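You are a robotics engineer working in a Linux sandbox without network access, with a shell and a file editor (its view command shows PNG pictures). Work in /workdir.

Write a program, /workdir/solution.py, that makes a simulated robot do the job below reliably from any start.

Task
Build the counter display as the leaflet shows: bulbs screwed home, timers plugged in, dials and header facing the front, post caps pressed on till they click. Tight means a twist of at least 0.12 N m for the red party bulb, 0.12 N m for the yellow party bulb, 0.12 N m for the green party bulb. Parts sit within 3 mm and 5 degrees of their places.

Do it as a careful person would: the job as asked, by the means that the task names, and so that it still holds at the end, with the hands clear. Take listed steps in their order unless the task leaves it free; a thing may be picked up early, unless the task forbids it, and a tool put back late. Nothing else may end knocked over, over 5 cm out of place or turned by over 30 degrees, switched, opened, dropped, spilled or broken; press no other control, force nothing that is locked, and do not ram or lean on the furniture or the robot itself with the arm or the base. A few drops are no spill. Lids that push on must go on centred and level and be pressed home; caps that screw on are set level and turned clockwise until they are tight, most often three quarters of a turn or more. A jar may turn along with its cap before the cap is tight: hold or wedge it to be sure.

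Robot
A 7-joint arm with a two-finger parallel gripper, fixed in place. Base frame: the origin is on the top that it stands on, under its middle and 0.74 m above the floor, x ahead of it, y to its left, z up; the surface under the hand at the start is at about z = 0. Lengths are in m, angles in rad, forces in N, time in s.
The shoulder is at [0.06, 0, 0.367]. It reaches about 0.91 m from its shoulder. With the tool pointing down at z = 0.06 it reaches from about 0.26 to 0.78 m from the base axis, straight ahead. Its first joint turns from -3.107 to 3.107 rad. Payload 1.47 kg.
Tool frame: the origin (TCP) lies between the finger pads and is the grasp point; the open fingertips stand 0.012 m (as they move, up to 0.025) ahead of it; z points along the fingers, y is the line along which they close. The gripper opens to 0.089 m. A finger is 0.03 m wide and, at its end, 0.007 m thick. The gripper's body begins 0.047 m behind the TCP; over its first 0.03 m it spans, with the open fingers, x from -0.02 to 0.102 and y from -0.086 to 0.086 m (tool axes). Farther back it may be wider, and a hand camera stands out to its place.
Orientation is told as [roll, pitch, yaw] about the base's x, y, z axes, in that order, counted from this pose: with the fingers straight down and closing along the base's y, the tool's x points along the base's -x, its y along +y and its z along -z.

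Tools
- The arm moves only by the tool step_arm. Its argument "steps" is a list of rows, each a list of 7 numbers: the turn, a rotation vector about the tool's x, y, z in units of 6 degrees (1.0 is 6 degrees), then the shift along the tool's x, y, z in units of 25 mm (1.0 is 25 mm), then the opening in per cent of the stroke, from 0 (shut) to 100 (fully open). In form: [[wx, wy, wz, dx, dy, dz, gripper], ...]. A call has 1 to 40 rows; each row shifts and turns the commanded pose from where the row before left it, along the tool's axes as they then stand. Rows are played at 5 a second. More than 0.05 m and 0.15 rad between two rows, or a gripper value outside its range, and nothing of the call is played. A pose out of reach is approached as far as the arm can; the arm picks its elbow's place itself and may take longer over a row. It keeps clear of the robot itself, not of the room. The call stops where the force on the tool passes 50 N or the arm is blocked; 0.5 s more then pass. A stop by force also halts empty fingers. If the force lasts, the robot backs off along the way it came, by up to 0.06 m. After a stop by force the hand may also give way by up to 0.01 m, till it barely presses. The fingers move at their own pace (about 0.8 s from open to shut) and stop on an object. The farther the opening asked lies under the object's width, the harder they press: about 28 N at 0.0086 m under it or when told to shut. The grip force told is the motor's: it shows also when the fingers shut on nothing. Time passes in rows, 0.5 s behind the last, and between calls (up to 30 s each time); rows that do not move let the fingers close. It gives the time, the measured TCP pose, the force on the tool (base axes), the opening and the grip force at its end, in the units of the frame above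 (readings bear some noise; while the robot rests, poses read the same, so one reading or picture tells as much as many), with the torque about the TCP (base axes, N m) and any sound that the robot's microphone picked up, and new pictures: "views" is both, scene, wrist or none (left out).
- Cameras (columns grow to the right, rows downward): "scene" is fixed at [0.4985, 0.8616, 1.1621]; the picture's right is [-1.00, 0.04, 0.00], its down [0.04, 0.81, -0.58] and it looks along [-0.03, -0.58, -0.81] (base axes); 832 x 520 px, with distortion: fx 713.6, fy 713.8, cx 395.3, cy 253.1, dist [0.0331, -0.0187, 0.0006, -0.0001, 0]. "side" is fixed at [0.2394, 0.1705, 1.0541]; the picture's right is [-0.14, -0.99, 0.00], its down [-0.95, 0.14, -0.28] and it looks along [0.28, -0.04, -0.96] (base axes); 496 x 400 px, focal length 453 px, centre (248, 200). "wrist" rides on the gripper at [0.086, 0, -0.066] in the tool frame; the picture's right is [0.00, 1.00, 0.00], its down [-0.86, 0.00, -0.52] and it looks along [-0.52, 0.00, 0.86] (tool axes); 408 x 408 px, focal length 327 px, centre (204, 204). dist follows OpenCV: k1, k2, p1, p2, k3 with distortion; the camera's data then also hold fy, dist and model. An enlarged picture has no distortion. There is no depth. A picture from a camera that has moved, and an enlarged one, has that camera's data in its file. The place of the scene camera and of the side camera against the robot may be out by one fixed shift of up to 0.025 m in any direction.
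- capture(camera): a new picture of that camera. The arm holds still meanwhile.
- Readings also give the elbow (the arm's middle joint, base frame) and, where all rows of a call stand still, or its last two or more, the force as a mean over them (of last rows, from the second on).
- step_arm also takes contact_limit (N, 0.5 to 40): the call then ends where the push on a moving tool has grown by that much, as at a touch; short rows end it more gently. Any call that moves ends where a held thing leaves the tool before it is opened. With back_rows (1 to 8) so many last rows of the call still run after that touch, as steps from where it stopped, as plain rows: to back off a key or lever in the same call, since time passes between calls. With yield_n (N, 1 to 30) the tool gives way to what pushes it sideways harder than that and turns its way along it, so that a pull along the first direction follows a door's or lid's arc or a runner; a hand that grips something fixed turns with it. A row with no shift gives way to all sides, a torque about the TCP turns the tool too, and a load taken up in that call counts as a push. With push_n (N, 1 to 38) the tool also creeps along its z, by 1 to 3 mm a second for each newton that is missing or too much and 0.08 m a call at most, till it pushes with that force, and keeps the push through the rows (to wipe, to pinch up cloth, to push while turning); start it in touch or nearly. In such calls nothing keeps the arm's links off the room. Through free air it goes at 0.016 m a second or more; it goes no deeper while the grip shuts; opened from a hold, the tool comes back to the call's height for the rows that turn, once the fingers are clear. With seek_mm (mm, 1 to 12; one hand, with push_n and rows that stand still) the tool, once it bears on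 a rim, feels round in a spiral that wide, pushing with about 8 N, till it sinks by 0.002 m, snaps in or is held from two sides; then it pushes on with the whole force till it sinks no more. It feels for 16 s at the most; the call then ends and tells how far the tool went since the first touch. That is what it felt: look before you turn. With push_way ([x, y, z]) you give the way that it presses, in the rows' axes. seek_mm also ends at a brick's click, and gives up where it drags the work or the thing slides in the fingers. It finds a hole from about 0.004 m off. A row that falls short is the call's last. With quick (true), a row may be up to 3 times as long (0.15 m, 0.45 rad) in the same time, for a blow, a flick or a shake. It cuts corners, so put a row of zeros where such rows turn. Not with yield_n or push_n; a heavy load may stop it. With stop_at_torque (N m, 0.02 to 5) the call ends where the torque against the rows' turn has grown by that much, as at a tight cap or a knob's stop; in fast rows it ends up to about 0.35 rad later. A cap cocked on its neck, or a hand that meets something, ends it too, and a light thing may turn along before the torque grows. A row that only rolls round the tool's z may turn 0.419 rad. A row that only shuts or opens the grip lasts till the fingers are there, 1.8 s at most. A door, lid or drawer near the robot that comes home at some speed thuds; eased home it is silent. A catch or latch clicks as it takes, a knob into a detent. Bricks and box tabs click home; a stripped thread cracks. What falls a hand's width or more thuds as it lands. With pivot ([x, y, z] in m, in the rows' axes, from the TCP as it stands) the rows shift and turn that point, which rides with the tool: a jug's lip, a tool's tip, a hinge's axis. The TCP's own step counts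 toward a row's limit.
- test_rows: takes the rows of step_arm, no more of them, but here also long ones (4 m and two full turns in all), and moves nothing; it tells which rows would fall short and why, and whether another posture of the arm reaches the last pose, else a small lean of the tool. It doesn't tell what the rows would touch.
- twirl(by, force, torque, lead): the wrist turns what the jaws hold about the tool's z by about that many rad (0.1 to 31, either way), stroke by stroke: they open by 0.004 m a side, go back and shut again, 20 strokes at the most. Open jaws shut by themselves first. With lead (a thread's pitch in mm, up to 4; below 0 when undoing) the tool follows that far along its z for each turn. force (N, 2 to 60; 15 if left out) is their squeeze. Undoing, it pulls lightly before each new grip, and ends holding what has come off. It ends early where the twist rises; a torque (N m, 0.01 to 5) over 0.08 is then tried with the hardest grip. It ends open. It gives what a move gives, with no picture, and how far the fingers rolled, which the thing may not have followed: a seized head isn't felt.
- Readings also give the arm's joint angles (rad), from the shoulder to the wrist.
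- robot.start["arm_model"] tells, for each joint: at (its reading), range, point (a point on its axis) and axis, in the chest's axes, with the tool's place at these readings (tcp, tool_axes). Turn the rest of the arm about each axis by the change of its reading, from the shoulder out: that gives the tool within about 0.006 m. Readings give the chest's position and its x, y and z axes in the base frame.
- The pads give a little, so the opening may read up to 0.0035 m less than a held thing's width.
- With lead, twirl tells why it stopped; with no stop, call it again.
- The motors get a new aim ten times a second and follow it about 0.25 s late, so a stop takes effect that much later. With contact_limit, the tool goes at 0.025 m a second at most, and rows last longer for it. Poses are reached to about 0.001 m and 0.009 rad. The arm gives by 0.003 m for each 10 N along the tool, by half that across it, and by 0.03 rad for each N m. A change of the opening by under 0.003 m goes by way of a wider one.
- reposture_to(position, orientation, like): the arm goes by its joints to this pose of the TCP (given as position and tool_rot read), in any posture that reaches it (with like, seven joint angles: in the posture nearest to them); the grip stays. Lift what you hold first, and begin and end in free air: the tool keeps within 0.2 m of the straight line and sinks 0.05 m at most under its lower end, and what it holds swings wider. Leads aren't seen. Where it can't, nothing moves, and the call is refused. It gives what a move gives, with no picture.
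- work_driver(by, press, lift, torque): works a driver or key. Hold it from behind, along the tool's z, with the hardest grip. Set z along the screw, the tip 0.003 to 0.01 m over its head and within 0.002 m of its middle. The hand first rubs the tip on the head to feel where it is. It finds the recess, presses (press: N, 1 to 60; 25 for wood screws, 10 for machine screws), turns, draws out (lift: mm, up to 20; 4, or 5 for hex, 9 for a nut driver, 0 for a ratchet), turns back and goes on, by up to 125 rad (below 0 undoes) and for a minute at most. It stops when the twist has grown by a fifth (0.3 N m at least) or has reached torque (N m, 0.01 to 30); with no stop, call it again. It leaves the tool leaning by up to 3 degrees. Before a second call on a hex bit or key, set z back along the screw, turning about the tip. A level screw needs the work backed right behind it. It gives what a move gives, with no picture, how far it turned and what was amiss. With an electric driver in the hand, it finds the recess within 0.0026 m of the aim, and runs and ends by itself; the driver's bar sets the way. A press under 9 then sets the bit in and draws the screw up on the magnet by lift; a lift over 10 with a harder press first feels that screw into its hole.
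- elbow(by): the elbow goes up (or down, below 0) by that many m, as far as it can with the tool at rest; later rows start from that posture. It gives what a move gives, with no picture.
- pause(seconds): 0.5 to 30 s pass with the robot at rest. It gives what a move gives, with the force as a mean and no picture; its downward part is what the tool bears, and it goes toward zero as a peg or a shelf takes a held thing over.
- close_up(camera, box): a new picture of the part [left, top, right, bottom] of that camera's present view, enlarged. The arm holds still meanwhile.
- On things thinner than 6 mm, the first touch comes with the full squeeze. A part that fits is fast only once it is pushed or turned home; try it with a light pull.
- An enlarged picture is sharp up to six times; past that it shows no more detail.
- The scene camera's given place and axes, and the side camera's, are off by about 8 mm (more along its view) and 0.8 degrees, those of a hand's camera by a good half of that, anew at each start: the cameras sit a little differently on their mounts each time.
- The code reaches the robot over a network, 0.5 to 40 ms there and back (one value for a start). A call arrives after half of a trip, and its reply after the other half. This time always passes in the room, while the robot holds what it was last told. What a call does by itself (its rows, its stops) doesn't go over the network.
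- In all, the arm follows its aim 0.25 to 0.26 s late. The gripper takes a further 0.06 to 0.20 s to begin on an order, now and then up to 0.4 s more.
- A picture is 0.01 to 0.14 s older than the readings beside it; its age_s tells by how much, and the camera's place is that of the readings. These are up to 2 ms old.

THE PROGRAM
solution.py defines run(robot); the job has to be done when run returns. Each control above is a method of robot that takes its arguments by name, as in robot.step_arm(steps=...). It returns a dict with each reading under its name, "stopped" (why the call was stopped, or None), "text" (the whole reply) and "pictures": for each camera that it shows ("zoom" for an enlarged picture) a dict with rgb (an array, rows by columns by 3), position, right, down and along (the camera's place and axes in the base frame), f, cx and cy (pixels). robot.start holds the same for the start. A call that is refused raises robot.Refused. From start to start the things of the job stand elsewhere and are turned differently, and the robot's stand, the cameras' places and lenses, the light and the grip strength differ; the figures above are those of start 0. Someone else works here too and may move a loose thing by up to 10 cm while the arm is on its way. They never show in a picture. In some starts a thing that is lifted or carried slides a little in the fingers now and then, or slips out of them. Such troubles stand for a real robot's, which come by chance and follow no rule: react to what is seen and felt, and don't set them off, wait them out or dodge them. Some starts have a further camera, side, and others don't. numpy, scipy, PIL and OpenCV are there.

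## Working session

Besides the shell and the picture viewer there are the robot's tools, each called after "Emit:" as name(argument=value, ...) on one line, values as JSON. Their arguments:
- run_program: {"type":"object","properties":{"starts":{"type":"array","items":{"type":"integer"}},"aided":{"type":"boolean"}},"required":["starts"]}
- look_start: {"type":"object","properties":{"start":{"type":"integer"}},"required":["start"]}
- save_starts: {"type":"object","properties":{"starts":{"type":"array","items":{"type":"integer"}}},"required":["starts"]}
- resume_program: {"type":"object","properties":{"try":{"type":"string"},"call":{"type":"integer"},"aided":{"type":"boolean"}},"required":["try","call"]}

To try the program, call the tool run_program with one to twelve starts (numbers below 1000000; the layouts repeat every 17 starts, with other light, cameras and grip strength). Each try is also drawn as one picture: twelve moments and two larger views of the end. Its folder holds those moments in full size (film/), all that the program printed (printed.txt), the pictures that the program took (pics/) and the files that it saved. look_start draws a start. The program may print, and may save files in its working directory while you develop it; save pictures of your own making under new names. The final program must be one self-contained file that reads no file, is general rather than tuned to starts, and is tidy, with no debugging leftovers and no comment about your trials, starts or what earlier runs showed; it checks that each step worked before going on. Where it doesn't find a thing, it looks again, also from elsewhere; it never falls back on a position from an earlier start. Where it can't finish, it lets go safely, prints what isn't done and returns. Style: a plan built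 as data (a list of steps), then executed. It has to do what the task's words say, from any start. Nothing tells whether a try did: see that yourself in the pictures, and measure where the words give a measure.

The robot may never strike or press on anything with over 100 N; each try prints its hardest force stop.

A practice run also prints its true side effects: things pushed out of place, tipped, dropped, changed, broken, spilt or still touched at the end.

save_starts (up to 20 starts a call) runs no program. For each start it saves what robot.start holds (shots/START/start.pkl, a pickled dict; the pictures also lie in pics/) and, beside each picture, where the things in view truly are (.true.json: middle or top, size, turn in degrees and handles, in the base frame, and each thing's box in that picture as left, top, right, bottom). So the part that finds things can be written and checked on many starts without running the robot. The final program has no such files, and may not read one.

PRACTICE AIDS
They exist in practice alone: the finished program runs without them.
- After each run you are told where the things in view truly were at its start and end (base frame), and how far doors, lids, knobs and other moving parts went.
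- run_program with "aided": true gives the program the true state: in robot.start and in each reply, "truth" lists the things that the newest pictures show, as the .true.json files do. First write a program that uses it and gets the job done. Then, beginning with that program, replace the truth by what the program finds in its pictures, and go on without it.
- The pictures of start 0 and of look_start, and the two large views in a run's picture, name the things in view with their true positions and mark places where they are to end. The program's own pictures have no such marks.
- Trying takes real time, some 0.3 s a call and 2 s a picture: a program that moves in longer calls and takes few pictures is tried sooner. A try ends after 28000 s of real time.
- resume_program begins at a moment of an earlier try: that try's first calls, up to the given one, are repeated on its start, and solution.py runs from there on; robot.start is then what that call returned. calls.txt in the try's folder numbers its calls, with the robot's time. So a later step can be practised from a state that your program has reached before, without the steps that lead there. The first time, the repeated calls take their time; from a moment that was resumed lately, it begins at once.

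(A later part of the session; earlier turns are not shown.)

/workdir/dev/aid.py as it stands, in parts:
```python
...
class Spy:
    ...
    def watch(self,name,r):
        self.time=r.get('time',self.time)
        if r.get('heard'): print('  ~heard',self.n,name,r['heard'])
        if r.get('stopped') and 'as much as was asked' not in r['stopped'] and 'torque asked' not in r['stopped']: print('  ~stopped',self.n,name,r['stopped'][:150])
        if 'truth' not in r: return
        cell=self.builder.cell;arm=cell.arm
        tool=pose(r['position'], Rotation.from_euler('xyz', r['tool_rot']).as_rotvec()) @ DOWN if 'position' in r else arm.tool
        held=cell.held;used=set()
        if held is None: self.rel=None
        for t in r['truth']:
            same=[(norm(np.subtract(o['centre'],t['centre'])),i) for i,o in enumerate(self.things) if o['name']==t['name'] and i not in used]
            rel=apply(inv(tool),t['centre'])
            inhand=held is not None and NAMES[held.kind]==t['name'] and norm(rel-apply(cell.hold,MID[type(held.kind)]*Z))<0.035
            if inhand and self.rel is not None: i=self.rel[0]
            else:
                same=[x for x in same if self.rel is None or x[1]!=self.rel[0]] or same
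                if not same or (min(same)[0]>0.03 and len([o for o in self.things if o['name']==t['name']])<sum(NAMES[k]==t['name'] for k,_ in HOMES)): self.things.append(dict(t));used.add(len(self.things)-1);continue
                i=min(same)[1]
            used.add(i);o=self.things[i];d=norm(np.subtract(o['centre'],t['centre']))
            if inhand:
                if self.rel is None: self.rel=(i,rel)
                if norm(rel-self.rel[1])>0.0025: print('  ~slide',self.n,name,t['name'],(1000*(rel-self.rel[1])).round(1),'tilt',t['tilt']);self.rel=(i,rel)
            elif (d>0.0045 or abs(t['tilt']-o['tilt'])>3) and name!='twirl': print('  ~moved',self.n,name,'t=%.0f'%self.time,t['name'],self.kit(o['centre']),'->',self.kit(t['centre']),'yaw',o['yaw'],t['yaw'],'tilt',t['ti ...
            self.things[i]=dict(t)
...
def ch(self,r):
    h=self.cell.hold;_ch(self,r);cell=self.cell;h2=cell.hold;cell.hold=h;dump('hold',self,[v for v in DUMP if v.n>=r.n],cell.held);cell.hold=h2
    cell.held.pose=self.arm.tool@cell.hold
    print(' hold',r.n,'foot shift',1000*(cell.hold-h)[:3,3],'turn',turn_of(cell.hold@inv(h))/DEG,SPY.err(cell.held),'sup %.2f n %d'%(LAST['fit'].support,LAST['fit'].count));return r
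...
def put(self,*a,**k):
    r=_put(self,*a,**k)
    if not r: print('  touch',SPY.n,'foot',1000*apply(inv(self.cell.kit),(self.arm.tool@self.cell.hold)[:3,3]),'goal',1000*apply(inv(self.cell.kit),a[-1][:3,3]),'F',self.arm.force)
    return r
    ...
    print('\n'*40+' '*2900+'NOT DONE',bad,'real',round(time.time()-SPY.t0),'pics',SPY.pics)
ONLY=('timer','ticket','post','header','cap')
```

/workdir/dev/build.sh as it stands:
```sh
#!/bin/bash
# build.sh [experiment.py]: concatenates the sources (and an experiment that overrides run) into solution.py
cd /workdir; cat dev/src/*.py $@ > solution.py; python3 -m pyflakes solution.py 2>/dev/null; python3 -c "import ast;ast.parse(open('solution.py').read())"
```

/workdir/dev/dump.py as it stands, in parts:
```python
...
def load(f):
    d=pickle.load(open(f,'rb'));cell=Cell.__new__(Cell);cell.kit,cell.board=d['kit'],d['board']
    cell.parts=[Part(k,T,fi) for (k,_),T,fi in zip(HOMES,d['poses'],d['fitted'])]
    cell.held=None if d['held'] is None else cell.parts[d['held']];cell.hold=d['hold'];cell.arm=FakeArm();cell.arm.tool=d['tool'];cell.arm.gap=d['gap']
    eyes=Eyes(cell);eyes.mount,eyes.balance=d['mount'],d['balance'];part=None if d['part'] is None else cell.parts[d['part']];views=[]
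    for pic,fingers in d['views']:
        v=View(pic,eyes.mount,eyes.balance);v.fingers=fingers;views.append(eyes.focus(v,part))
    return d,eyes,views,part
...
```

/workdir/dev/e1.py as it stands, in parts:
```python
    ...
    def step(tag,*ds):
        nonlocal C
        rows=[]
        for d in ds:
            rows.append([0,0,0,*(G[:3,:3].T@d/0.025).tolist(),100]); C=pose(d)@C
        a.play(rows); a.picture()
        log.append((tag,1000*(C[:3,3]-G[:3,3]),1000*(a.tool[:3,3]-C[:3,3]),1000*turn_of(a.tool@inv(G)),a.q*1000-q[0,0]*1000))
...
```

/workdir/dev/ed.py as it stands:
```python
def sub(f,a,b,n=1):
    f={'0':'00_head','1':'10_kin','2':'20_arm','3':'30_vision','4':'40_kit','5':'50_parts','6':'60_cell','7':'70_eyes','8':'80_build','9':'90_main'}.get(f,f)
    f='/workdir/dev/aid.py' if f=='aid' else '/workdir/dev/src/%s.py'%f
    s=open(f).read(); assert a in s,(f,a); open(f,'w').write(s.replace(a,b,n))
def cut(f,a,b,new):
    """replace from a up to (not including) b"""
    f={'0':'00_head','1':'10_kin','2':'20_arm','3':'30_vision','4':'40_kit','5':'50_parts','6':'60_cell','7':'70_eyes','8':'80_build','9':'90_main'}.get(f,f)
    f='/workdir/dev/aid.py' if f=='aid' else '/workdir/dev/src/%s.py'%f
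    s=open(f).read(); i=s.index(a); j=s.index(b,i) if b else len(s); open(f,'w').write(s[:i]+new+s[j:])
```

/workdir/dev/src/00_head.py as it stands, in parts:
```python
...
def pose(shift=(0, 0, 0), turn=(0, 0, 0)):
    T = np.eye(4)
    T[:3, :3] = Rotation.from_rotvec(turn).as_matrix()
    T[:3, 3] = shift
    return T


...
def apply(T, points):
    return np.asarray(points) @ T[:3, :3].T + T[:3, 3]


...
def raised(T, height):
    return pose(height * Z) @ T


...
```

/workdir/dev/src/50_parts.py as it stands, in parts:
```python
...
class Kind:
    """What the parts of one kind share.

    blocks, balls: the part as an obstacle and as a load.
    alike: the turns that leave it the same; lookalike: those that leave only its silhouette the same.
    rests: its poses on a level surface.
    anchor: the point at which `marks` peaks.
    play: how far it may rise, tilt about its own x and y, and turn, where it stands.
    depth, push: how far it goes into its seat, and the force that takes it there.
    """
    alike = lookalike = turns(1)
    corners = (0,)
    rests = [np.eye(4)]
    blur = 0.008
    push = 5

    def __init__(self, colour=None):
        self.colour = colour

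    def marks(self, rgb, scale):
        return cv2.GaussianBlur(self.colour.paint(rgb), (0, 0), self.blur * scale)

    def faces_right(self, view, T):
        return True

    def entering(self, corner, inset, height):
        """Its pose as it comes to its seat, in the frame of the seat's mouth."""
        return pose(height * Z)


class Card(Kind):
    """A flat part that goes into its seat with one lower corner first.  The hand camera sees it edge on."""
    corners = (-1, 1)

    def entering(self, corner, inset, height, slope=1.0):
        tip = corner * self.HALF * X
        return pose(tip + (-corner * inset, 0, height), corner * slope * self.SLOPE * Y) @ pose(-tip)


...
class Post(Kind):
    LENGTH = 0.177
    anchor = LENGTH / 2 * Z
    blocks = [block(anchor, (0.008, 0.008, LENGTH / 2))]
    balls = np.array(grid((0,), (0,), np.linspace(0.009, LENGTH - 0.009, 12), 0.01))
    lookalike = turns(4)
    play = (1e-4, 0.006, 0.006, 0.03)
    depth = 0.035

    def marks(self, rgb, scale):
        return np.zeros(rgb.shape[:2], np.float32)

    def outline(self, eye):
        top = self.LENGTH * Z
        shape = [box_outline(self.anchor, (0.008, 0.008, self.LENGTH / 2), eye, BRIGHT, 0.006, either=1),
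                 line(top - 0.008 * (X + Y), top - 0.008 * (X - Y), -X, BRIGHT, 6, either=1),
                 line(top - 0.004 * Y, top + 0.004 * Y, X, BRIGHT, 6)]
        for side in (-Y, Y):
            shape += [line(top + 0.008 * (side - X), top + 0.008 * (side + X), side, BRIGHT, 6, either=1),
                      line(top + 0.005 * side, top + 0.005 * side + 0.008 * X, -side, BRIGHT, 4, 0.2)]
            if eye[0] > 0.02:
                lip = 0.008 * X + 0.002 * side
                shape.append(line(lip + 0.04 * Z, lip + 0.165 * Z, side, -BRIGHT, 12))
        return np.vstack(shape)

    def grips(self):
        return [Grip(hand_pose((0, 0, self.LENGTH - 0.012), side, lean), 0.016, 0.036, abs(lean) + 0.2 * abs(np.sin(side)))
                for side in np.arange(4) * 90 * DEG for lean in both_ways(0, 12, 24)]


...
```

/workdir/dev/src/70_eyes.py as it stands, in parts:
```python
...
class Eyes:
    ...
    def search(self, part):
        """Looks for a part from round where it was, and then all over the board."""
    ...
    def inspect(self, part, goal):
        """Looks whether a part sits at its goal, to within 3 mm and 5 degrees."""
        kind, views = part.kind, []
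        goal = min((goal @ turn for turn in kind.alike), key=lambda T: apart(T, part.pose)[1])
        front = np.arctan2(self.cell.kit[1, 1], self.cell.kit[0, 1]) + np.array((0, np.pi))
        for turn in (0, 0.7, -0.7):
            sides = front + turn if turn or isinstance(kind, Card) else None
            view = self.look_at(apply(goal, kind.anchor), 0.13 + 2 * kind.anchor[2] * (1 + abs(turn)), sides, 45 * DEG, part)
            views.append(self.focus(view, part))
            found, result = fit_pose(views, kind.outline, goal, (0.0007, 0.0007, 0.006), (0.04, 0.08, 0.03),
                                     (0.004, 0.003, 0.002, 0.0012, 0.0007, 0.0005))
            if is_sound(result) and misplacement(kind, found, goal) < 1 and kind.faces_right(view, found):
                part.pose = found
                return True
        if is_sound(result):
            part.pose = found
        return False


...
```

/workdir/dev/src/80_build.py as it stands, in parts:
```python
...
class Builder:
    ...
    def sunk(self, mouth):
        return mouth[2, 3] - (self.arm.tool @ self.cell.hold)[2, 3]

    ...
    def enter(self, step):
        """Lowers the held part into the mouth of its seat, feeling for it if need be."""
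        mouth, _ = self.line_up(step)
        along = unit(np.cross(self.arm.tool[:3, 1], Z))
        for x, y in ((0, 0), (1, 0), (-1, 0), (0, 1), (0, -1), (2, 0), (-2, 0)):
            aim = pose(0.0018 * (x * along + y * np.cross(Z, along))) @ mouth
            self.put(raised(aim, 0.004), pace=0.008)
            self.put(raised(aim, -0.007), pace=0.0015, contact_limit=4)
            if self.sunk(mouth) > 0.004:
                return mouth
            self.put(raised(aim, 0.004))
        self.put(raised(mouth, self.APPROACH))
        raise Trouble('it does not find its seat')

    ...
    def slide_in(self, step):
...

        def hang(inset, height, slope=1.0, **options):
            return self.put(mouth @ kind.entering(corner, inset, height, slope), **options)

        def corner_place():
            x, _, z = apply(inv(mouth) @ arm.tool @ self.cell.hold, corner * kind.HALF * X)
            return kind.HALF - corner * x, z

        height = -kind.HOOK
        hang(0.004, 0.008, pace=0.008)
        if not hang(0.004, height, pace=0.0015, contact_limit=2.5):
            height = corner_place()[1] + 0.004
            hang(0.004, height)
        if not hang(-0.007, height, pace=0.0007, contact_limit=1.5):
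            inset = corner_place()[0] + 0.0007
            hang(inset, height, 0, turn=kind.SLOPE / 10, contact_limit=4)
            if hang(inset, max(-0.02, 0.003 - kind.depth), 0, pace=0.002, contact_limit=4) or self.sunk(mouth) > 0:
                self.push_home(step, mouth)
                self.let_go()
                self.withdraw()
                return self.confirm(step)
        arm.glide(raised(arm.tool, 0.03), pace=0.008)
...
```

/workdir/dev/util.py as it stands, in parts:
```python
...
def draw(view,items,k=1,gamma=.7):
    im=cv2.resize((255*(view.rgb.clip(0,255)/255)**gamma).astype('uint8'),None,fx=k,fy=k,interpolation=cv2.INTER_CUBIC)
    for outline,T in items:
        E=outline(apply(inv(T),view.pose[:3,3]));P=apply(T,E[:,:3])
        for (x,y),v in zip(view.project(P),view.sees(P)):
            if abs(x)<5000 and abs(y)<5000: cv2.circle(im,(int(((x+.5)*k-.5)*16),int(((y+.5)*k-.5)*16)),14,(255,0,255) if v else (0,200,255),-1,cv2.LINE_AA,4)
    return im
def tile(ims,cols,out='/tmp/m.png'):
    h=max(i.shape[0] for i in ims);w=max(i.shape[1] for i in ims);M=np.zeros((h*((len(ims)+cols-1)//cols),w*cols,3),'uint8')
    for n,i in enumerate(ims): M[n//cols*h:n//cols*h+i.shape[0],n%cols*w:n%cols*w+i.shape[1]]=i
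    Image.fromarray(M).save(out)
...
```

```bash
cd /workdir && cut -c1-150 runs/016_start9/printed.txt | grep -v '^\s*$' | tail -n +16
```

```text
== plug in the left timer call 13 t=39
 choose 15 lean 0 roll 0
 spot 18 dial timer True err [-0.6 -0.9  0. ] yaw 0 tilt 0.1/0 sup 0.82 n 83 cpu 0.2
 hold 24 foot shift [ 1.1 -0.   0.5] turn [ 0.   0.9 -0. ] err [-0.8  0.2  0.1] yaw 0 tilt 0.8/0 sup 0.90 n 103
  touch 27 foot [-148.6  -22.7   53.9] goal [-148.  -22.   50.] F [ 0.4 -2.3 -1.5]
 sunk 31 15.2 of 19.0
  ~heard 38 step_arm snap
 confirm 42 True views 1 0.19 err [-0.6 -0.1  0. ] yaw 0 tilt 0.1/0 true off [ 0.2 -0.1 -0. ] sup 0.89 n 89
== plug in the right timer call 42 t=103
 choose 44 lean 15 roll 0
 spot 48 dial timer True err [-0.6 -0.7  0.1] yaw 0 tilt 0.2/0 sup 0.77 n 79 cpu 0.2
 hold 54 foot shift [ 0.5 -0.  -0.2] turn [0.  0.5 0. ] err [-1.   0.1  0.1] yaw 0 tilt 0.4/0 sup 0.79 n 111
  touch 57 foot [147.5 -21.8  51.5] goal [148. -22.  50.] F [-0.7  0.4 -1.5]
 sunk 58 15.4 of 19.0
  ~heard 65 step_arm snap
 confirm 69 True views 1 0.21 err [-0.4 -0.  -0.1] yaw 0 tilt 0.7/0 true off [-0.1  0.3 -0. ] sup 0.95 n 97
== slot in the red ticket call 69 t=150
 choose 73 lean 0 roll 0
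 spot 76 red price ticket True err [-1.4  0.6 -0. ] yaw 0 tilt 1.0/0 sup 0.91 n 43 cpu 0.3
  touch 84 foot [-74.6 -65.7  47.8] goal [-75.3 -66.   46.2] F [-0.1  0.4  0.7]
  touch 90 foot [-246.2  114.7    9. ] goal [-245.4  115.4   -1. ] F [-0.1 -0.1  0.4]
slot in the red ticket: it does not find its groove
 choose 94 lean 0 roll 0
 spot 97 red price ticket True err [-1.2  0.8 -0. ] yaw -1 tilt 0.9/0 sup 0.94 n 44 cpu 0.3
  touch 106 foot [-71.4 -66.7  46.5] goal [-64.3 -66.   46.2] F [ 1.3 -0.7  0.3]
 sunk 109 9.1 of 9.2
 confirm 113 True views 1 0.88 err [-0.9 -1.4 -1.4] yaw 3 tilt 3.0/0 true off [-0.1 -0.6 -0. ] sup 1.00 n 34
== slot in the yellow ticket call 113 t=233
 choose 117 lean 12 roll 0
 spot 121 yellow price ticket True err [ 0.2 -0.6 -0. ] yaw -1 tilt 1.5/0 sup 0.79 n 37 cpu 0.2
  touch 131 foot [ -1.4 -65.8  46.2] goal [ -7.7 -66.   46.2] F [ 0.3 -0.4 -0.2]
 sunk 134 9.5 of 9.2
 confirm 138 True views 1 0.50 err [-0.3 -1.9 -0.5] yaw -1 tilt 1.3/0 true off [ 0.4  0.5 -0. ] sup 0.91 n 31
== slot in the green ticket call 138 t=275
 choose 140 lean 0 roll 0
 spot 144 green price ticket True err [-1.   0.3 -0. ] yaw 0 tilt 0.3/0 sup 0.96 n 45 cpu 0.3
  touch 153 foot [ 71.  -66.1  45.9] goal [ 64.3 -66.   46.2] F [ 0.   0.2 -0.1]
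 sunk 156 9.2 of 9.2
 confirm 160 True views 1 0.83 err [-0.  -2.1 -1.7] yaw -1 tilt 1.9/0 true off [ 0.3  0.3 -0. ] sup 1.00 n 34
== stand up the left post call 160 t=319
 choose 162 lean 12 roll 0
 spot 166 grooved post True err [-0.4 -0.1 -0.6] yaw 1 tilt 0.1/0 sup 0.94 n 77 cpu 0.5
 hold 172 foot shift [-1.4  0.5 -0.3] turn [-0.2 -0.2  0. ] err [0.1 0.1 0.3] yaw 1 tilt 0.3/0 sup 0.94 n 89
  plinth [-0.3 -0.6] sup 0.89 n 82
 sunk 177 35.2 of 35.0
 confirm 184 True views 2 0.55 err [ 0.2  0.3 -2. ] yaw -2 tilt 0.3/0 true off [0.1 0.3 0.5] sup 0.85 n 149
== stand up the right post call 184 t=360
 choose 186 lean 12 roll 0
 spot 189 grooved post True err [-1.2 -0.2 -0.6] yaw -2 tilt 0.2/0 sup 0.89 n 73 cpu 0.5
 hold 194 foot shift [-1.4  0.3  2.3] turn [-0.1  0.5 -0. ] err [-0.6 -0.4 -3.1] yaw 1 tilt 0.5/0 sup 0.78 n 75
  plinth [-0.5  1. ] sup 0.95 n 97
 sunk 199 37.9 of 35.0
 confirm 203 True views 1 0.76 err [-2.6  0.3 -2. ] yaw -1 tilt 0.8/0 true off [ 1.  -0.1  0.5] sup 0.92 n 70
== slide in the header call 203 t=395
 choose 207 lean 30 roll 9
 spot 210 header board True err [-0.8 -0.1 -0.1] yaw 0 tilt 0.2/0 sup 0.99 n 68 cpu 0.7
  touch 219 foot [ -4.   66.  215.4] goal [ -7.5  66.  215.4] F [-0.8 -1.2  0.4]
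 sunk 223 141.4 of 142.0
 confirm 228 True views 1 0.76 err [0.  1.2 1.7] yaw 0 tilt 0.6/0 true off [-0.   0.4 -0. ] sup 0.98 n 53
== press on the left cap call 228 t=448
 choose 230 lean 0 roll 0
 spot 234 post cap True err [-0.4  0.2 -0. ] yaw 0 tilt 0.0/0 sup 0.96 n 48 cpu 0.2
 hold 240 foot shift [0. 0. 0.] turn [0. 0. 0.] err [ 0.1 -0.1 -0.4] yaw 0 tilt 0.2/0 sup 0.74 n 14
  plinth [ 0.9 -0.6] sup 0.99 n 99
  ~heard 243 step_arm snap
 sunk 243 9.2 of 9.0
 confirm 247 True views 1 0.33 err [-0.4 -0.6  0.2] yaw 0 tilt 0.6/0 true off [-0.3  0.  -0. ] sup 0.88 n 44
== press on the right cap call 247 t=480
 choose 249 lean 0 roll 0
 spot 253 post cap True err [ 0.2 -0.  -0. ] yaw 0 tilt 0.0/0 sup 1.00 n 50 cpu 0.1
 hold 260 foot shift [-0.3  0.1  0.5] turn [-0.   3.4 -0. ] err [ 0.5  0.2 -0.5] yaw 0 tilt 3.3/1 sup 0.97 n 28
  ~heard 264 step_arm snap
 sunk 264 9.8 of 9.0
 confirm 268 True views 1 0.26 err [-0.6 -0.2 -0.4] yaw 1 tilt 1.2/0 true off [ 0.4  0.1 -0. ] sup 0.98 n 49
```

```bash
cd /workdir/dev && python3 - <<'EOF'
from ed import *
sub('7',"(0.0007, 0.0007, 0.006), (0.04, 0.08, 0.03)","(0.0001, 0.0001, 0.006), kind.wobble")
sub('5',"""    corners = (0,)
""","""    wobble = (0.04, 0.04, 0.03)
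    corners = (0,)
    probe = 0.007
""")
sub('5',"""    depth, push: how far it goes into its seat, and the force that takes it there.
""","""    wobble: how far it may tilt and turn in its seat if it is not home.
    probe: how far it goes into its seat with hardly any force.
    depth, push: how far it goes in all, and the force that takes it there.
""")
sub('5',"""    corners = (-1, 1)
""","""    wobble = (0.003, 0.08, 0.01)
    corners = (-1, 1)
""")
sub('5',"    depth = 0.035\n","    probe, depth = 0.018, 0.035\n")
cut('8',"            self.put(raised(aim, 0.004), pace=0.008)","        self.put(raised(mouth, self.APPROACH))","""            self.put(raised(aim, 0.007), pace=0.008)
            self.put(raised(aim, -step.kind.probe), pace=0.0015, contact_limit=max(4, step.kind.push / 2))
            if self.sunk(mouth) > 0.6 * step.kind.probe:
                return mouth
            self.put(raised(arm.tool @ self.cell.hold, 0.007))
""".replace('arm.tool','self.arm.tool'))
cut('8',"        def hang(inset","        if not hang(-0.007","""        def hang(inset, height, slope=1.0, **options):
            return self.put(pose(aside * mouth[:3, 1]) @ mouth @ kind.entering(corner, inset, height, slope), **options)

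        def corner_place():
            x, _, z = apply(inv(mouth) @ arm.tool @ self.cell.hold, corner * kind.HALF * X)
            return kind.HALF - corner * x, z

        height = -kind.HOOK
        for aside in (0, 0.001, -0.001, 0):
            hang(0.004, 0.008, pace=0.008)
            if hang(0.004, height, pace=0.0015, contact_limit=3.5):
                break
        else:
            height = corner_place()[1] + 0.004
            hang(0.004, height)
""")
sub('aid',"ONLY=('timer','ticket','post','header','cap')","ONLY=()")
EOF
cd .. && bash dev/build.sh dev/aid.py && python3 -c "import solution" && cat > dev/brief.py <<'EOF'
"""compact view of a run's log: only what is out of the ordinary"""
import sys,re,glob
import numpy as np
def vec(l,key):
    m=re.search(key+r' \[([^\]]*)\]',l);return np.array(m.group(1).split(),float) if m else np.zeros(3)
for r in sys.argv[1:]:
  for d in sorted(glob.glob('/workdir/runs/%03d_*'%int(r))):
    print('#####',d);head=None;began=False;pend=[]
    for l in open(d+'/printed.txt'):
        l=re.sub(r' +',' ',l.rstrip());s=l.strip()
        if not s: continue
        if s.startswith('=='): head=s;began=True;continue
        w=s.split()[0];show=True
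        if w=='spot': show=' False ' in s or (np.abs(vec(s,'err')).max()>(2 if began else 5))
        elif w=='hold': show=np.abs(vec(s,'err')).max()>1.5 or np.abs(vec(s,'shift')).max()>2.5 or np.abs(vec(s,'turn')).max()>3
        elif w=='confirm': show=' False ' in s or 'views 1' not in s or float(s.split()[5])>0.7 or np.abs(vec(s,'true off')).max()>1.5
        elif w=='choose': show='None' in s
        elif w=='sunk': a=s.split();show=abs(float(a[2])-float(a[4]))>(5 if a[4]=='19.0' else 2)
        elif w=='plinth': show=np.abs(vec(s,'plinth')).max()>1.3
        elif w=='~heard': show='snap' not in s
        elif w=='align': show=float(s.split()[3])<0.85
        elif w=='touch': show=not(head and ('ticket' in head or 'header' in head) and abs((vec(s,'foot')-vec(s,'goal'))[2])<0.9 and 2.5<abs((vec(s,'foot')-vec(s,'goal'))[0])<10)
        if show:
            if head: print(head);head=None
            print(l[:175])
EOF
```

```text
(no output)
```

Emit:
run_program(starts=[3,14,7,2], aided=true)

```text
start 3: the program crashed; ended at 3982 s after 1013 calls; force stops 0; side effects: none; picture: runs/017_start3/film.png
truly, at the start (base frame, m): grooved post middle [0.286, 0.645, 0.098], turned -90.0 degrees; grooved post middle [0.386, 0.645, 0.098], turned -90.0 degrees; header board middle [0.346, 0.715, 0.074], turned 0.0 degrees; red price ticket middle [0.371, 0.565, 0.027], turned -90.0 degrees; yellow price ticket middle [0.441, 0.565, 0.027], turned -90.0 degrees; green price ticket middle [0.301, 0.565, 0.027], turned -90.0 degrees; post cap middle [0.211, 0.63, 0.018], turned -90.0 degrees; post cap middle [0.211, 0.56, 0.018], turned -90.0 degrees; red party bulb middle [0.436, 0.068, 0.048], turned 159.0 degrees; yellow party bulb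 middle [0.236, 0.08, 0.048], turned -89.0 degrees; green party bulb middle [0.326, 0.075, 0.048], turned -90.0 degrees; dial timer middle [0.254, 0.032, 0.035], turned 126.0 degrees; dial timer middle [0.398, -0.031, 0.04], turned 12.0 degrees; display plinth middle [0.256, 0.32, 0.04], turned -90.0 degrees
truly, at the end (base frame, m): grooved post middle [0.286, 0.645, 0.098], turned -90.0 degrees; grooved post middle [0.386, 0.645, 0.098], turned -90.0 degrees; header board middle [0.346, 0.715, 0.074], turned 0.0 degrees; red price ticket middle [0.371, 0.565, 0.027], turned -90.0 degrees; yellow price ticket middle [0.441, 0.565, 0.027], turned -90.0 degrees; green price ticket middle [0.301, 0.565, 0.027], turned -90.0 degrees; post cap middle [0.211, 0.63, 0.018], turned -90.0 degrees; post cap middle [0.211, 0.56, 0.018], turned -90.0 degrees; red party bulb middle [0.261, 0.392, 0.083], turned -141.0 degrees; yellow party bulb middle [0.236, 0.08, 0.048], turned -89.0 degrees; green party bulb middle [0.261, 0.248, 0.083], turned -58.0 degrees; dial timer middle [0.254, 0.032, 0.035], turned 127.0 degrees; dial timer middle [0.398, -0.031, 0.04], turned 12.0 degrees; display plinth middle [0.256, 0.32, 0.04], turned -90.0 degrees; display kit board middle [0.326, 0.32, 0.019], turned -90.0 degrees; blue tape gun middle [0.332, -0.216, 0.029], turned 2.0 degrees
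 not eyes.spot(part, eyes.view()):
           ~~~~~~~~~^^^^^^^^^^^^^^^^^^^
  File "solution.py", line 1694, in spot
    dump('spot',self,[view],part);t=time.process_time();r=_spot(self,part,view);q=settle(view,part.kind,part.pose,0)[1]
                                                          ~~~~~^^^^^^^^^^^^^^^^
  File "solution.py", line 1242, in spot
    for T, result in sightings(view, kind, wanted)]
                     ~~~~~~~~~^^^^^^^^^^^^^^^^^^^^
  File "solution.py", line 1116, in sightings
    fits = [settle(view, kind, T, 0.008) for T in guesses[:3]]
            ~~~~~~^^^^^^^^^^^^^^^^^^^^^^
  File "solution.py", line 1070, in settle
    found, result = fit_pose([view], lambda eye: shifted(kind.outline(eye + kind.anchor), -kind.anchor), about,
                    ~~~~~~~~^^^^^^^^^^^^^^^^^^^^^^^^^^^^^^^^^^^^^^^^^^^^^^^^^^^^^^^^^^^^^^^^^^^^^^^^^^^^^^^^^^^
                             (0.01, 0.01, kind.play[0]), kind.play[1:], (0.003, 0.002, 0.0012, 0.0007, 0.0005), slide)
                             ^^^^^^^^^^^^^^^^^^^^^^^^^^^^^^^^^^^^^^^^^^^^^^^^^^^^^^^^^^^^^^^^^^^^^^^^^^^^^^^^^^^^^^^^^
  File "solution.py", line 570, in fit_pose
    result = fit(terms, np.r_[np.broadcast_to(shift, 3), np.broadcast_to(turn, 3)], reaches, slide)
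  File "solution.py", line 1684, in fit
    LAST['fit']=r=_fit(*a,**k);return r
                  ~~~~^^^^^^^^
  File "solution.py", line 540, in fit
    matches = [match_edges(view, outline, place(values), reach, slide if turn == 0 else 0)
               ~~~~~~~~~~~^^^^^^^^^^^^^^^^^^^^^^^^^^^^^^^^^^^^^^^^^^^^^^^^^^^^^^^^^^^^^^^^
  File "solution.py", line 502, in match_edges
    shape = outline(inv(T)[:3, 3])
  File "solution.py", line 1070, in <lambda>
    found, result = fit_pose([view], lambda eye: shifted(kind.outline(eye + kind.anchor), -kind.anchor), about,
                                                         ~~~~~~~~~~~~^^^^^^^^^^^^^^^^^^^
  File "solution.py", line 813, in outline
    body = box_outline((0, 0, 0.035), (0.0259, 0.0439, 0.0163), eye, BRIGHT, 0.007, 0.006, either=1)
  File "solution.py", line 461, in box_outline
    return np.vstack(found)
           ~~~~~~~~~^^^^^^^
    return _nx.concatenate(arrs, 0, dtype=dtype, casting=casting)
           ~~~~~~~~~~~~~~~^^^^^^^^^^^^^^^^^^^^^^^^^^^^^^^^^^^^^^^
ValueError: need at least one array to concatenate

start 14: the simulator could not run this start; take another

start 7: the program ran to its end; ended at 1097 s after 468 calls; force stops 0; side effects: none; picture: runs/017_start7/film.png
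truly, at the start (base frame, m): grooved post middle [0.286, 0.145, 0.098], turned -90.0 degrees; grooved post middle [0.386, 0.145, 0.098], turned -90.0 degrees; header board middle [0.346, 0.215, 0.074], turned 0.0 degrees; red price ticket middle [0.371, 0.065, 0.027], turned -90.0 degrees; yellow price ticket middle [0.441, 0.065, 0.027], turned -90.0 degrees; green price ticket middle [0.301, 0.065, 0.027], turned -90.0 degrees; post cap middle [0.211, 0.13, 0.018], turned -90.0 degrees; post cap middle [0.211, 0.06, 0.018], turned -90.0 degrees; red party bulb middle [0.416, -0.425, 0.048], turned -90.0 degrees; yellow party bulb middle [0.254, -0.442, 0.048], turned -141.0 degrees; green party bulb middle [0.326, -0.425, 0.048], turned -90.0 degrees; dial timer middle [0.271, -0.54, 0.04], turned -90.0 degrees; dial timer middle [0.401, -0.54, 0.04], turned -90.0 degrees; display leaflet middle [0.596, -0.18, 0.133], turned -90.0 degrees; display kit board middle [0.326, -0.18, 0.019], turned -90.0 degrees; display plinth middle [0.256, -0.18, 0.04], turned -90.0 degrees
truly, at the end (base frame, m): grooved post middle [0.322, -0.299, 0.124], turned 90.0 degrees; grooved post middle [0.323, -0.059, 0.124], turned -90.0 degrees; header board middle [0.322, -0.18, 0.135], turned -90.0 degrees; red price ticket middle [0.191, -0.106, 0.053], turned -90.0 degrees; yellow price ticket middle [0.19, -0.179, 0.057], turned -91.0 degrees; green price ticket middle [0.19, -0.251, 0.053], turned -90.0 degrees; post cap middle [0.323, -0.059, 0.212], turned 179.0 degrees; post cap middle [0.211, 0.06, 0.018], turned -90.0 degrees; red party bulb middle [0.261, -0.107, 0.083], turned -59.0 degrees; yellow party bulb middle [0.261, -0.179, 0.083], turned -108.0 degrees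; green party bulb middle [0.261, -0.251, 0.083], turned -87.0 degrees; dial timer middle [0.235, -0.03, 0.066], turned -90.0 degrees; dial timer middle [0.234, -0.328, 0.066], turned -90.0 degrees; display plinth middle [0.256, -0.179, 0.04], turned -90.0 degrees; display kit board middle [0.326, -0.18, 0.019], turned -90.0 degrees; shipping label middle [0.243, 0.365, 0.075], turned -90.0 degrees
                                                                                                                                                                                                                                                                                                                                                                                                                                                                                                                                                                                                                                                                                                                                                                                                                                                                                                                                                                                                                                                                                                                                                                                                                                                                                                                                                                                                                                                                                                                                                                                                                                                                                                                                                                                                                                                                                                                                                                                                                                                                              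                                                                                                                                                                                                                                                                                                                                                                                                                                  NOT DONE ['slot in the yellow ticket', 'press on the right cap'] real 1361 pics 105

start 2: the program ran to its end; ended at 1071 s after 296 calls; force stops 0; side effects: disp bulb2 is still touched; picture: runs/017_start2/film.png
truly, at the start (base frame, m): grooved post middle [0.286, 0.445, 0.098], turned -90.0 degrees; grooved post middle [0.386, 0.445, 0.098], turned -90.0 degrees; header board middle [0.346, 0.515, 0.074], turned 0.0 degrees; red price ticket middle [0.371, 0.365, 0.027], turned -90.0 degrees; yellow price ticket middle [0.441, 0.365, 0.027], turned -90.0 degrees; green price ticket middle [0.301, 0.365, 0.027], turned -90.0 degrees; post cap middle [0.211, 0.43, 0.018], turned -90.0 degrees; post cap middle [0.206, 0.375, 0.018], turned 6.0 degrees; red party bulb middle [0.425, -0.144, 0.048], turned -33.0 degrees; yellow party bulb middle [0.236, -0.125, 0.048], turned -90.0 degrees; green party bulb middle [0.326, -0.125, 0.048], turned -90.0 degrees; dial timer middle [0.271, -0.24, 0.04], turned -90.0 degrees; dial timer middle [0.395, -0.255, 0.04], turned -45.0 degrees; display leaflet middle [0.596, 0.12, 0.133], turned -90.0 degrees; display kit board middle [0.326, 0.12, 0.019], turned -90.0 degrees; display plinth middle [0.256, 0.12, 0.04], turned -90.0 degrees
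truly, at the end (base frame, m): grooved post middle [0.286, 0.446, 0.098], turned -90.0 degrees; grooved post middle [0.386, 0.446, 0.098], turned -90.0 degrees; header board middle [0.346, 0.516, 0.074], turned 0.0 degrees; red price ticket middle [0.371, 0.366, 0.027], turned -90.0 degrees; yellow price ticket middle [0.441, 0.366, 0.027], turned -90.0 degrees; green price ticket middle [0.301, 0.366, 0.027], turned -90.0 degrees; post cap middle [0.211, 0.431, 0.018], turned -90.0 degrees; post cap middle [0.206, 0.376, 0.018], turned 6.0 degrees; red party bulb middle [0.26, 0.193, 0.083], turned 27.0 degrees; yellow party bulb middle [0.261, 0.121, 0.083], turned -27.0 degrees; green party bulb middle [0.261, 0.049, 0.087], turned 143.0 degrees; dial timer middle [0.271, -0.239, 0.04], turned -90.0 degrees; dial timer middle [0.395, -0.254, 0.04], turned -45.0 degrees; display plinth middle [0.256, 0.121, 0.04], turned -90.0 degrees; display kit board middle [0.326, 0.121, 0.019], turned -90.0 degrees; display leaflet middle [0.596, 0.12, 0.133], turned -90.0 degrees
                                                                                                                                                                                                                                                                                                                                                                                                                                                                                                                                                                                                                                                                                                                                                                                                                                                                                                                                                                                                                                                                                                                                                                                                                                                                                                                                                            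                                                                                                                                                                                                                                                                                                                                                                                                                                                                                                                                                                                                                                                                                                                                                                                                                                                                                                          NOT DONE ['screw in the green bulb', 'plug in the left timer', 'plug in the right timer', 'slot in the red ticket', 'slot in the yellow ticket', 'slot in the green ticket', 'stand up the left post', 'stand up the right post', 'slide in the header', 'press on the left cap', 'press on the right cap'] real 4281 pics 25
```

```bash
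cd /workdir && sed -i "s/for d in sorted(glob.glob('\/workdir\/runs\/%03d_\*'%int(r))):/for d in sorted(glob.glob('\/workdir\/runs\/%03d_start%s'%(int(r.split(':')[0]),(r+':*').split(':')[1]))):/" dev/brief.py && python3 dev/brief.py 17:7; python3 dev/brief.py 17:2 | head -40;  python3 dev/brief.py 17:3 | head -40
```

```text
##### /workdir/runs/017_start7
 spot 5 yellow party bulb True err [ 2.8 -1.9 -8.4] yaw - tilt 0.0/0 sup 1.00 n 48 cpu 0.6
 spot 5 green party bulb True err [ 1.7 0.2 -5.8] yaw - tilt 0.0/0 sup 1.00 n 48 cpu 0.2
== screw in the red bulb call 13 t=45
 touch 30 foot [-72.4 5.6 58.9] goal [-72. 5. 56.5] F [ 0.4 -0.3 -0.2]
== screw in the yellow bulb call 36 t=176
 spot 45 yellow party bulb True err [-2.3 0.4 -0.2] yaw - tilt 7.1/0 sup 0.98 n 53 cpu 0.2
 hold 51 foot shift [ 6.4 -0.5 -0.8] turn [0.7 6.3 0. ] err [-0.1 -0.2 0.5] yaw - tilt 6.1/7 sup 0.76 n 100
 confirm 69 True views 1 0.75 err [-0.6 -0.3 -1. ] yaw - tilt 2.2/0 true off [-0.6 -0.7 0.5] sup 0.90 n 54
== screw in the green bulb call 69 t=311
 plinth [-1.4 0. ] sup 0.90 n 81
 confirm 100 True views 2 0.44 err [-0.1 1.2 -0.8] yaw - tilt 1.3/0 true off [ 0.8 -0.6 0.5] sup 0.88 n 106
== slot in the red ticket call 140 t=503
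 touch 155 foot [-72.9 -66.2 42.2] goal [-73.5 -66. 40.2] F [-1.6 -0.1 1.1]
== slot in the yellow ticket call 161 t=542
 touch 178 foot [ -3.6 -66.3 46.4] goal [ 7.7 -66. 46.2] F [-0.3 0. 0.1]
 touch 179 foot [ -4.3 -66.4 42.3] goal [ -5. -66. 40.2] F [ 0.7 -0.3 0.4]
 touch 180 foot [ -4.2 -66.4 42.3] goal [ -5. -66. 38.] F [0.2 0.2 0.2]
 sunk 183 2.2 of 9.2
 ~moved 184 step_arm t=580 yellow price ticket [ -5. -65. 60.] -> [ -3. -66. 57.] yaw -90.0 -90.0 tilt 11 tcp [ 4. -66. 85.]
 confirm 191 False views 3 9.00 err [-1.3 0.6 3. ] yaw 0 tilt 4.2/11 true off [-1. -0.8 4. ] sup 0.24 n 27
slot in the yellow ticket: it does not sit in its place
 spot 196 yellow price ticket True err [0.6 0.9 2.8] yaw 0 tilt 4.2/11 sup 0.98 n 53 cpu 0.3
 touch 204 foot [ -2.2 -66. 45.3] goal [ 7.7 -66. 46.2] F [-1.6 0.2 -0.5]
 touch 205 foot [ -3.8 -66. 42.6] goal [ -3.7 -66. 40.2] F [-1. 0. 0.5]
 touch 206 foot [ -3.1 -65.9 42.6] goal [ -3.7 -66. 38. ] F [-2.3 0.4 0.2]
 sunk 209 1.3 of 9.2
 confirm 217 False views 3 9.00 err [0.4 0.8 3.9] yaw 1 tilt 1.9/11 true off [-2. -0.8 4. ] sup 0.26 n 30
slot in the yellow ticket: it does not sit in its place
 spot 224 yellow price ticket True err [2.2 0.7 3.8] yaw 0 tilt 1.9/11 sup 0.89 n 50 cpu 0.3
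 touch 231 foot [ -3.4 -66. 46.6] goal [ -3.3 -66. 46.2] F [-0.2 0.1 1.4]
 touch 233 foot [ -3.3 -65.8 47.4] goal [ -3.3 -65. 46.2] F [-3.2 -0.2 0.2]
 touch 235 foot [ -3.8 -66.6 46.5] goal [ -3.3 -67. 46.2] F [ 0.3 -0.2 0.5]
 touch 237 foot [ -3.8 -66.2 46.6] goal [ -3.3 -66. 46.2] F [ 0.5 -0.1 0.1]
 touch 239 foot [ -0. -66. 50.9] goal [ 7.7 -66. 50.6] F [-0.2 -0.2 -0.1]
 touch 241 foot [ -2.1 -65.8 44. ] goal [ -1.5 -66. 38. ] F [-0.6 0.1 0.4]
 sunk 244 0.1 of 9.2
 confirm 253 False views 3 9.00 err [ 2.5 -0.1 4.1] yaw 1 tilt 0.1/11 true off [-4. 0.2 5. ] sup 0.19 n 21
slot in the yellow ticket: it does not sit in its place
 spot 258 yellow price ticket True err [ 1.2 -0.2 4.1] yaw 1 tilt 0.5/11 sup 0.90 n 52 cpu 0.3
 touch 263 foot [ -3.6 -65.5 51.3] goal [ -2.8 -66.1 34.1] F [ 0.1 -0.8 0.6]
 ~moved 264 step_arm t=720 yellow price ticket [ -5. -65. 65.] -> [ -2. -66. 57.] yaw -91.0 -91.0 tilt 11 tcp [ 3. -65. 95.]
slot in the yellow ticket: it lies badly in the hand
 spot 273 yellow price ticket True err [ 8.1 0.6 12.3] yaw 0 tilt 0.4/11 sup 0.59 n 34 cpu 1.5
 spot 280 yellow price ticket True err [ 9.4 -0.1 12.3] yaw -1 tilt 0.2/11 sup 0.66 n 38 cpu 1.2
 touch 285 foot [ 9. -66. 51.2] goal [ 8.4 -66.9 41.3] F [-0.3 -0.3 -0.1]
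slot in the yellow ticket: it lies badly in the hand
 spot 294 yellow price ticket True err [10.3 0.2 12.2] yaw 0 tilt 1.5/11 sup 0.84 n 49 cpu 0.3
 touch 299 foot [ 9.7 -66.6 50.8] goal [ 9.2 -67.1 41.2] F [ 0.8 -0.9 -0.2]
slot in the yellow ticket: it lies badly in the hand
== stand up the left post call 324 t=822
 ~refused 346 reposture_to it found no way there; nothing moved
 confirm 348 True views 2 0.25 err [ 0.1 0.9 -0. ] yaw 0 tilt 0.2/0 true off [-0.6 -1.3 0.5] sup 0.90 n 161
== stand up the right post call 348 t=867
 confirm 368 True views 1 0.99 err [-0.7 1.3 -2.9] yaw 1 tilt 1.1/0 true off [-0.6 -0.2 0.5] sup 0.95 n 70
== slide in the header call 368 t=903
 confirm 389 True views 1 0.82 err [-0.1 1.4 2.4] yaw 0 tilt 0.7/0 true off [ 0.4 -0.8 -0. ] sup 0.98 n 57
== press on the right cap call 407 t=980
 choose 407 None
 choose 410 None
 choose 412 None
 choose 414 None
 choose 416 None
press on the right cap: it cannot be picked up
 choose 418 None
 choose 420 None
 choose 422 None
 choose 424 None
 choose 426 None
press on the right cap: it cannot be picked up
 choose 428 None
 choose 430 None
 choose 432 None
 choose 434 None
 choose 436 None
press on the right cap: it cannot be picked up
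 choose 438 None
 choose 440 None
 choose 442 None
 choose 444 None
 choose 446 None
press on the right cap: it cannot be picked up
 choose 448 None
 choose 450 None
 choose 452 None
 choose 454 None
 choose 456 None
press on the right cap: it cannot be picked up
 choose 458 None
 choose 460 None
 choose 462 None
 choose 464 None
 choose 466 None
press on the right cap: it cannot be picked up
 NOT DONE ['slot in the yellow ticket', 'press on the right cap'] real 1361 pics 105
##### /workdir/runs/017_start2
 spot 5 red party bulb True err [ 2.1 1. -6.7] yaw - tilt 0.0/0 sup 1.00 n 48 cpu 0.4
 spot 5 yellow party bulb True err [ 1.6 -2.8 -6.9] yaw - tilt 0.0/0 sup 1.00 n 48 cpu 0.2
 spot 5 green party bulb True err [ 1.8 -1. -7. ] yaw - tilt 0.0/0 sup 1.00 n 48 cpu 0.2
 spot 5 dial timer False err [-14.6 5.1 0. ] yaw -45 tilt 0.0/0 sup 0.33 n 33 cpu 4.7
== screw in the red bulb call 13 t=42
 confirm 43 True views 1 0.72 err [-0.4 -1.7 -1.7] yaw - tilt 1.8/0 true off [-0.3 0.7 0.5] sup 0.81 n 48
== screw in the yellow bulb call 43 t=186
 confirm 75 True views 2 0.27 err [ 0.6 -0.3 -0.3] yaw - tilt 0.7/0 true off [-0.3 -0.2 0.5] sup 0.81 n 99
== screw in the green bulb call 75 t=321
 touch 93 foot [72.6 4.7 58.8] goal [72. 5. 56.5] F [-0.6 -1.2 0.7]
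 sunk 96 5.6 of 11.5
 ~moved 97 step_arm t=355 green party bulb [73. 5. 99.] -> [72. 6. 91.] yaw -60.0 -61.0 tilt 0 tcp [ 73. 5. 117.]
 ~stopped 105 twirl the arm has no room for the strokes
 ~stopped 106 twirl the arm has no room for the strokes
 ~stopped 107 twirl the arm has no room for the strokes
screw in the green bulb: it does not get tight
screw in the green bulb: there is no free way
screw in the green bulb: there is no free way
screw in the green bulb: there is no free way
screw in the green bulb: there is no free way
screw in the green bulb: there is no free way
== plug in the left timer call 123 t=517
plug in the left timer: there is no free way
plug in the left timer: there is no free way
plug in the left timer: there is no free way
plug in the left timer: there is no free way
plug in the left timer: there is no free way
plug in the left timer: there is no free way
== plug in the right timer call 148 t=533
plug in the right timer: there is no free way
plug in the right timer: there is no free way
plug in the right timer: there is no free way
plug in the right timer: there is no free way
plug in the right timer: there is no free way
plug in the right timer: there is no free way
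== slot in the red ticket call 184 t=533
 choose 186 None
slot in the red ticket: it is nowhere to be seen
 choose 192 None
##### /workdir/runs/017_start3
 spot 5 yellow party bulb True err [-1.1 -1.7 -6.4] yaw - tilt 0.0/11 sup 1.00 n 48 cpu 0.2
 spot 5 dial timer True err [ 61.2 -86.3 21.6] yaw 54 tilt 5.2/90 sup 0.54 n 41 cpu 4.9
 spot 5 dial timer False err [9.4 3.1 0. ] yaw -102 tilt 0.0/0 sup 0.27 n 26 cpu 4.6
== screw in the red bulb call 13 t=40
 spot 18 red party bulb True err [-2.1 -0.4 0. ] yaw - tilt 6.2/0 sup 1.00 n 54 cpu 0.2
 hold 28 foot shift [-12.3 -2. -1.6] turn [ 2.8 -12.8 -0.3] err [-2.8 -2.9 1.1] yaw - tilt 12.8/8 sup 0.73 n 68
 hold 32 foot shift [15.4 -4.1 1. ] turn [ 4.1 15.7 0.7] err [ 1.2 -0.2 0.4] yaw - tilt 16.1/17 sup 0.71 n 94
 hold 36 foot shift [ 0.8 -0.1 -0.3] turn [0.1 0.6 0. ] err [1.8 0.2 0.4] yaw - tilt 0.3/1 sup 0.69 n 90
== screw in the yellow bulb call 51 t=200
 spot 56 yellow party bulb True err [-2.7 0.6 0.5] yaw - tilt 0.1/11 sup 0.83 n 60 cpu 0.2
 spot 60 yellow party bulb True err [-3. 1.5 0.9] yaw - tilt 1.9/11 sup 0.81 n 58 cpu 0.2
screw in the yellow bulb: the hand met something on its way to the part
 spot 66 yellow party bulb True err [-2.9 1.1 0.6] yaw - tilt 2.0/11 sup 0.79 n 57 cpu 0.2
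screw in the yellow bulb: the hand met something on its way to the part
 spot 72 yellow party bulb True err [-2.7 1.1 0.4] yaw - tilt 1.2/11 sup 0.79 n 57 cpu 0.2
screw in the yellow bulb: the hand met something on its way to the part
 spot 78 yellow party bulb True err [-2.8 0.8 0.7] yaw - tilt 0.6/11 sup 0.82 n 59 cpu 0.2
screw in the yellow bulb: the hand met something on its way to the part
 spot 84 yellow party bulb True err [-2.8 0.9 0.7] yaw - tilt 1.0/11 sup 0.81 n 58 cpu 0.2
screw in the yellow bulb: the hand met something on its way to the part
 spot 90 yellow party bulb True err [-2.9 1.6 0.7] yaw - tilt 2.0/11 sup 0.81 n 58 cpu 0.2
screw in the yellow bulb: the hand met something on its way to the part
== plug in the left timer call 116 t=370
 spot 121 dial timer True err [111.9 27.2 2.6] yaw 169 tilt 3.3/0 sup 0.55 n 22 cpu 3.5
 spot 125 dial timer False err [111.9 27.2 2.6] yaw 169 tilt 3.3/0 sup 0.24 n 24 cpu 4.2
 spot 128 dial timer False err [111.9 27.2 2.6] yaw 169 tilt 3.3/0 sup 0.19 n 19 cpu 4.2
 spot 130 dial timer False err [111.9 27.2 2.6] yaw 169 tilt 3.3/0 sup 0.13 n 13 cpu 4.7
 spot 132 dial timer False err [111.9 27.2 2.6] yaw 169 tilt 3.3/0 sup 0.32 n 20 cpu 4.2
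 spot 134 dial timer False err [111.9 27.2 2.6] yaw 169 tilt 3.3/0 sup 0.00 n 0 cpu 4.0
 spot 136 dial timer False err [111.9 27.2 2.6] yaw 169 tilt 3.3/0 sup 0.00 n 0 cpu 3.7
 spot 138 dial timer False err [111.9 27.2 2.6] yaw 169 tilt 3.3/0 sup 0.00 n 0 cpu 3.9
 spot 140 dial timer False err [111.9 27.2 2.6] yaw 169 tilt 3.3/0 sup 0.00 n 0 cpu 3.8
 spot 142 dial timer False err [111.9 27.2 2.6] yaw 169 tilt 3.3/0 sup 0.00 n 0 cpu 3.4
 spot 145 dial timer False err [111.9 27.2 2.6] yaw 169 tilt 3.3/0 sup 0.17 n 1 cpu 3.9
 spot 147 dial timer False err [111.9 27.2 2.6] yaw 169 tilt 3.3/0 sup 0.00 n 0 cpu 4.0
 spot 149 dial timer False err [111.9 27.2 2.6] yaw 169 tilt 3.3/0 sup 0.00 n 0 cpu 3.5
 spot 151 dial timer False err [111.9 27.2 2.6] yaw 169 tilt 3.3/0 sup 0.00 n 0 cpu 3.6
 spot 153 dial timer False err [111.9 27.2 2.6] yaw 169 tilt 3.3/0 sup 0.00 n 0 cpu 4.4
 spot 155 dial timer True err [-444.5 -14.3 12.3] yaw -34 tilt 11.7/90 sup 0.55 n 37 cpu 3.1Traceback (most recent call last):
  File "/workdir/dev/brief.py", line 25, in <module>
    print(l[:175])
    ~~~~~^^^^^^^^^
BrokenPipeError: [Errno 32] Broken pipe
```

```bash
cd /workdir && ls shots | tr '\n' ' '; ls runs/017_start3/pics | head -8; python3 - <<'EOF'
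import pickle,glob,json
for s in (3,7,2,4,13):
    T={}
    for f in glob.glob(f'shots/{s}/pics/*.true.json'):
        j=json.load(open(f));j=j if isinstance(j,list) else j.get('things',j)
        for t in j:
            if 'bulb' in t['name'] or 'timer' in t['name']: T[(t['name'][:6],tuple(t['centre']))]=(t['yaw'],t['tilt'])
    print(s,T)
d=pickle.load(open('runs/017_start3/d0005_spot3.pkl','rb'))
print([(t['name'][:6],t['centre'],t['yaw'],t['tilt']) for t in d['truth'] if 'bulb' in t['name'] or 'timer' in t['name']])
EOF
cd dev; python3 -c "
from dump import *
ims=[]
for f in ['3/d0005_spot3','7/d0005_spot3','2/d0005_spot3','3/d0056_spot1','7/d0045_spot1','3/d0018_spot0']:
    d,eyes,views,part=load('../runs/017_start%s.pkl'%f);ims.append(draw(views[0],[],1.5))
tile(ims,3)"
```

```text
0 1 10 11 12 13 14 15 16 2 3 4 5 6 7 8 9 000_scene.json
000_scene.png
000_side.json
000_side.png
000_wrist.json
000_wrist.png
001_scene.json
001_scene.png
3 {('red pa', (0.436, 0.068, 0.048)): (159.0, 0), ('yellow', (0.236, 0.08, 0.048)): (-89.0, 11), ('green ', (0.326, 0.075, 0.048)): (-90.0, 0), ('dial t', (0.254, 0.032, 0.035)): (126.0, 90), ('dial t', (0.398, -0.031, 0.04)): (12.0, 0)}
7 {('red pa', (0.416, -0.425, 0.048)): (-90.0, 0), ('yellow', (0.254, -0.442, 0.048)): (-141.0, 0), ('green ', (0.326, -0.425, 0.048)): (-90.0, 0), ('dial t', (0.271, -0.54, 0.04)): (-90.0, 0), ('dial t', (0.401, -0.54, 0.04)): (-90.0, 0)}
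2 {('red pa', (0.425, -0.144, 0.048)): (-33.0, 0), ('yellow', (0.236, -0.125, 0.048)): (-90.0, 0), ('green ', (0.326, -0.125, 0.048)): (-90.0, 0), ('dial t', (0.271, -0.24, 0.04)): (-90.0, 0), ('dial t', (0.395, -0.255, 0.04)): (-45.0, 0)}
4 {('red pa', (0.416, -0.125, 0.048)): (-90.0, 0), ('yellow', (0.236, -0.125, 0.048)): (-90.0, 0), ('green ', (0.326, -0.125, 0.048)): (-90.0, 0), ('dial t', (0.271, -0.24, 0.04)): (-90.0, 0), ('dial t', (0.39, -0.213, 0.036)): (171.0, 23)}
13 {('red pa', (0.436, 0.082, 0.048)): (-90.0, 0), ('yellow', (0.236, 0.075, 0.048)): (-90.0, 0), ('green ', (0.322, 0.095, 0.048)): (-124.0, 0), ('dial t', (0.283, 0.0, 0.035)): (179.0, 24), ('dial t', (0.409, -0.017, 0.036)): (24.0, 23)}
[('red pa', [0.436, 0.068, 0.048], 159.0, 0), ('yellow', [0.236, 0.08, 0.048], -89.0, 11), ('green ', [0.326, 0.075, 0.048], -90.0, 0), ('dial t', [0.254, 0.032, 0.035], 126.0, 90), ('dial t', [0.398, -0.031, 0.04], 12.0, 0)]
```

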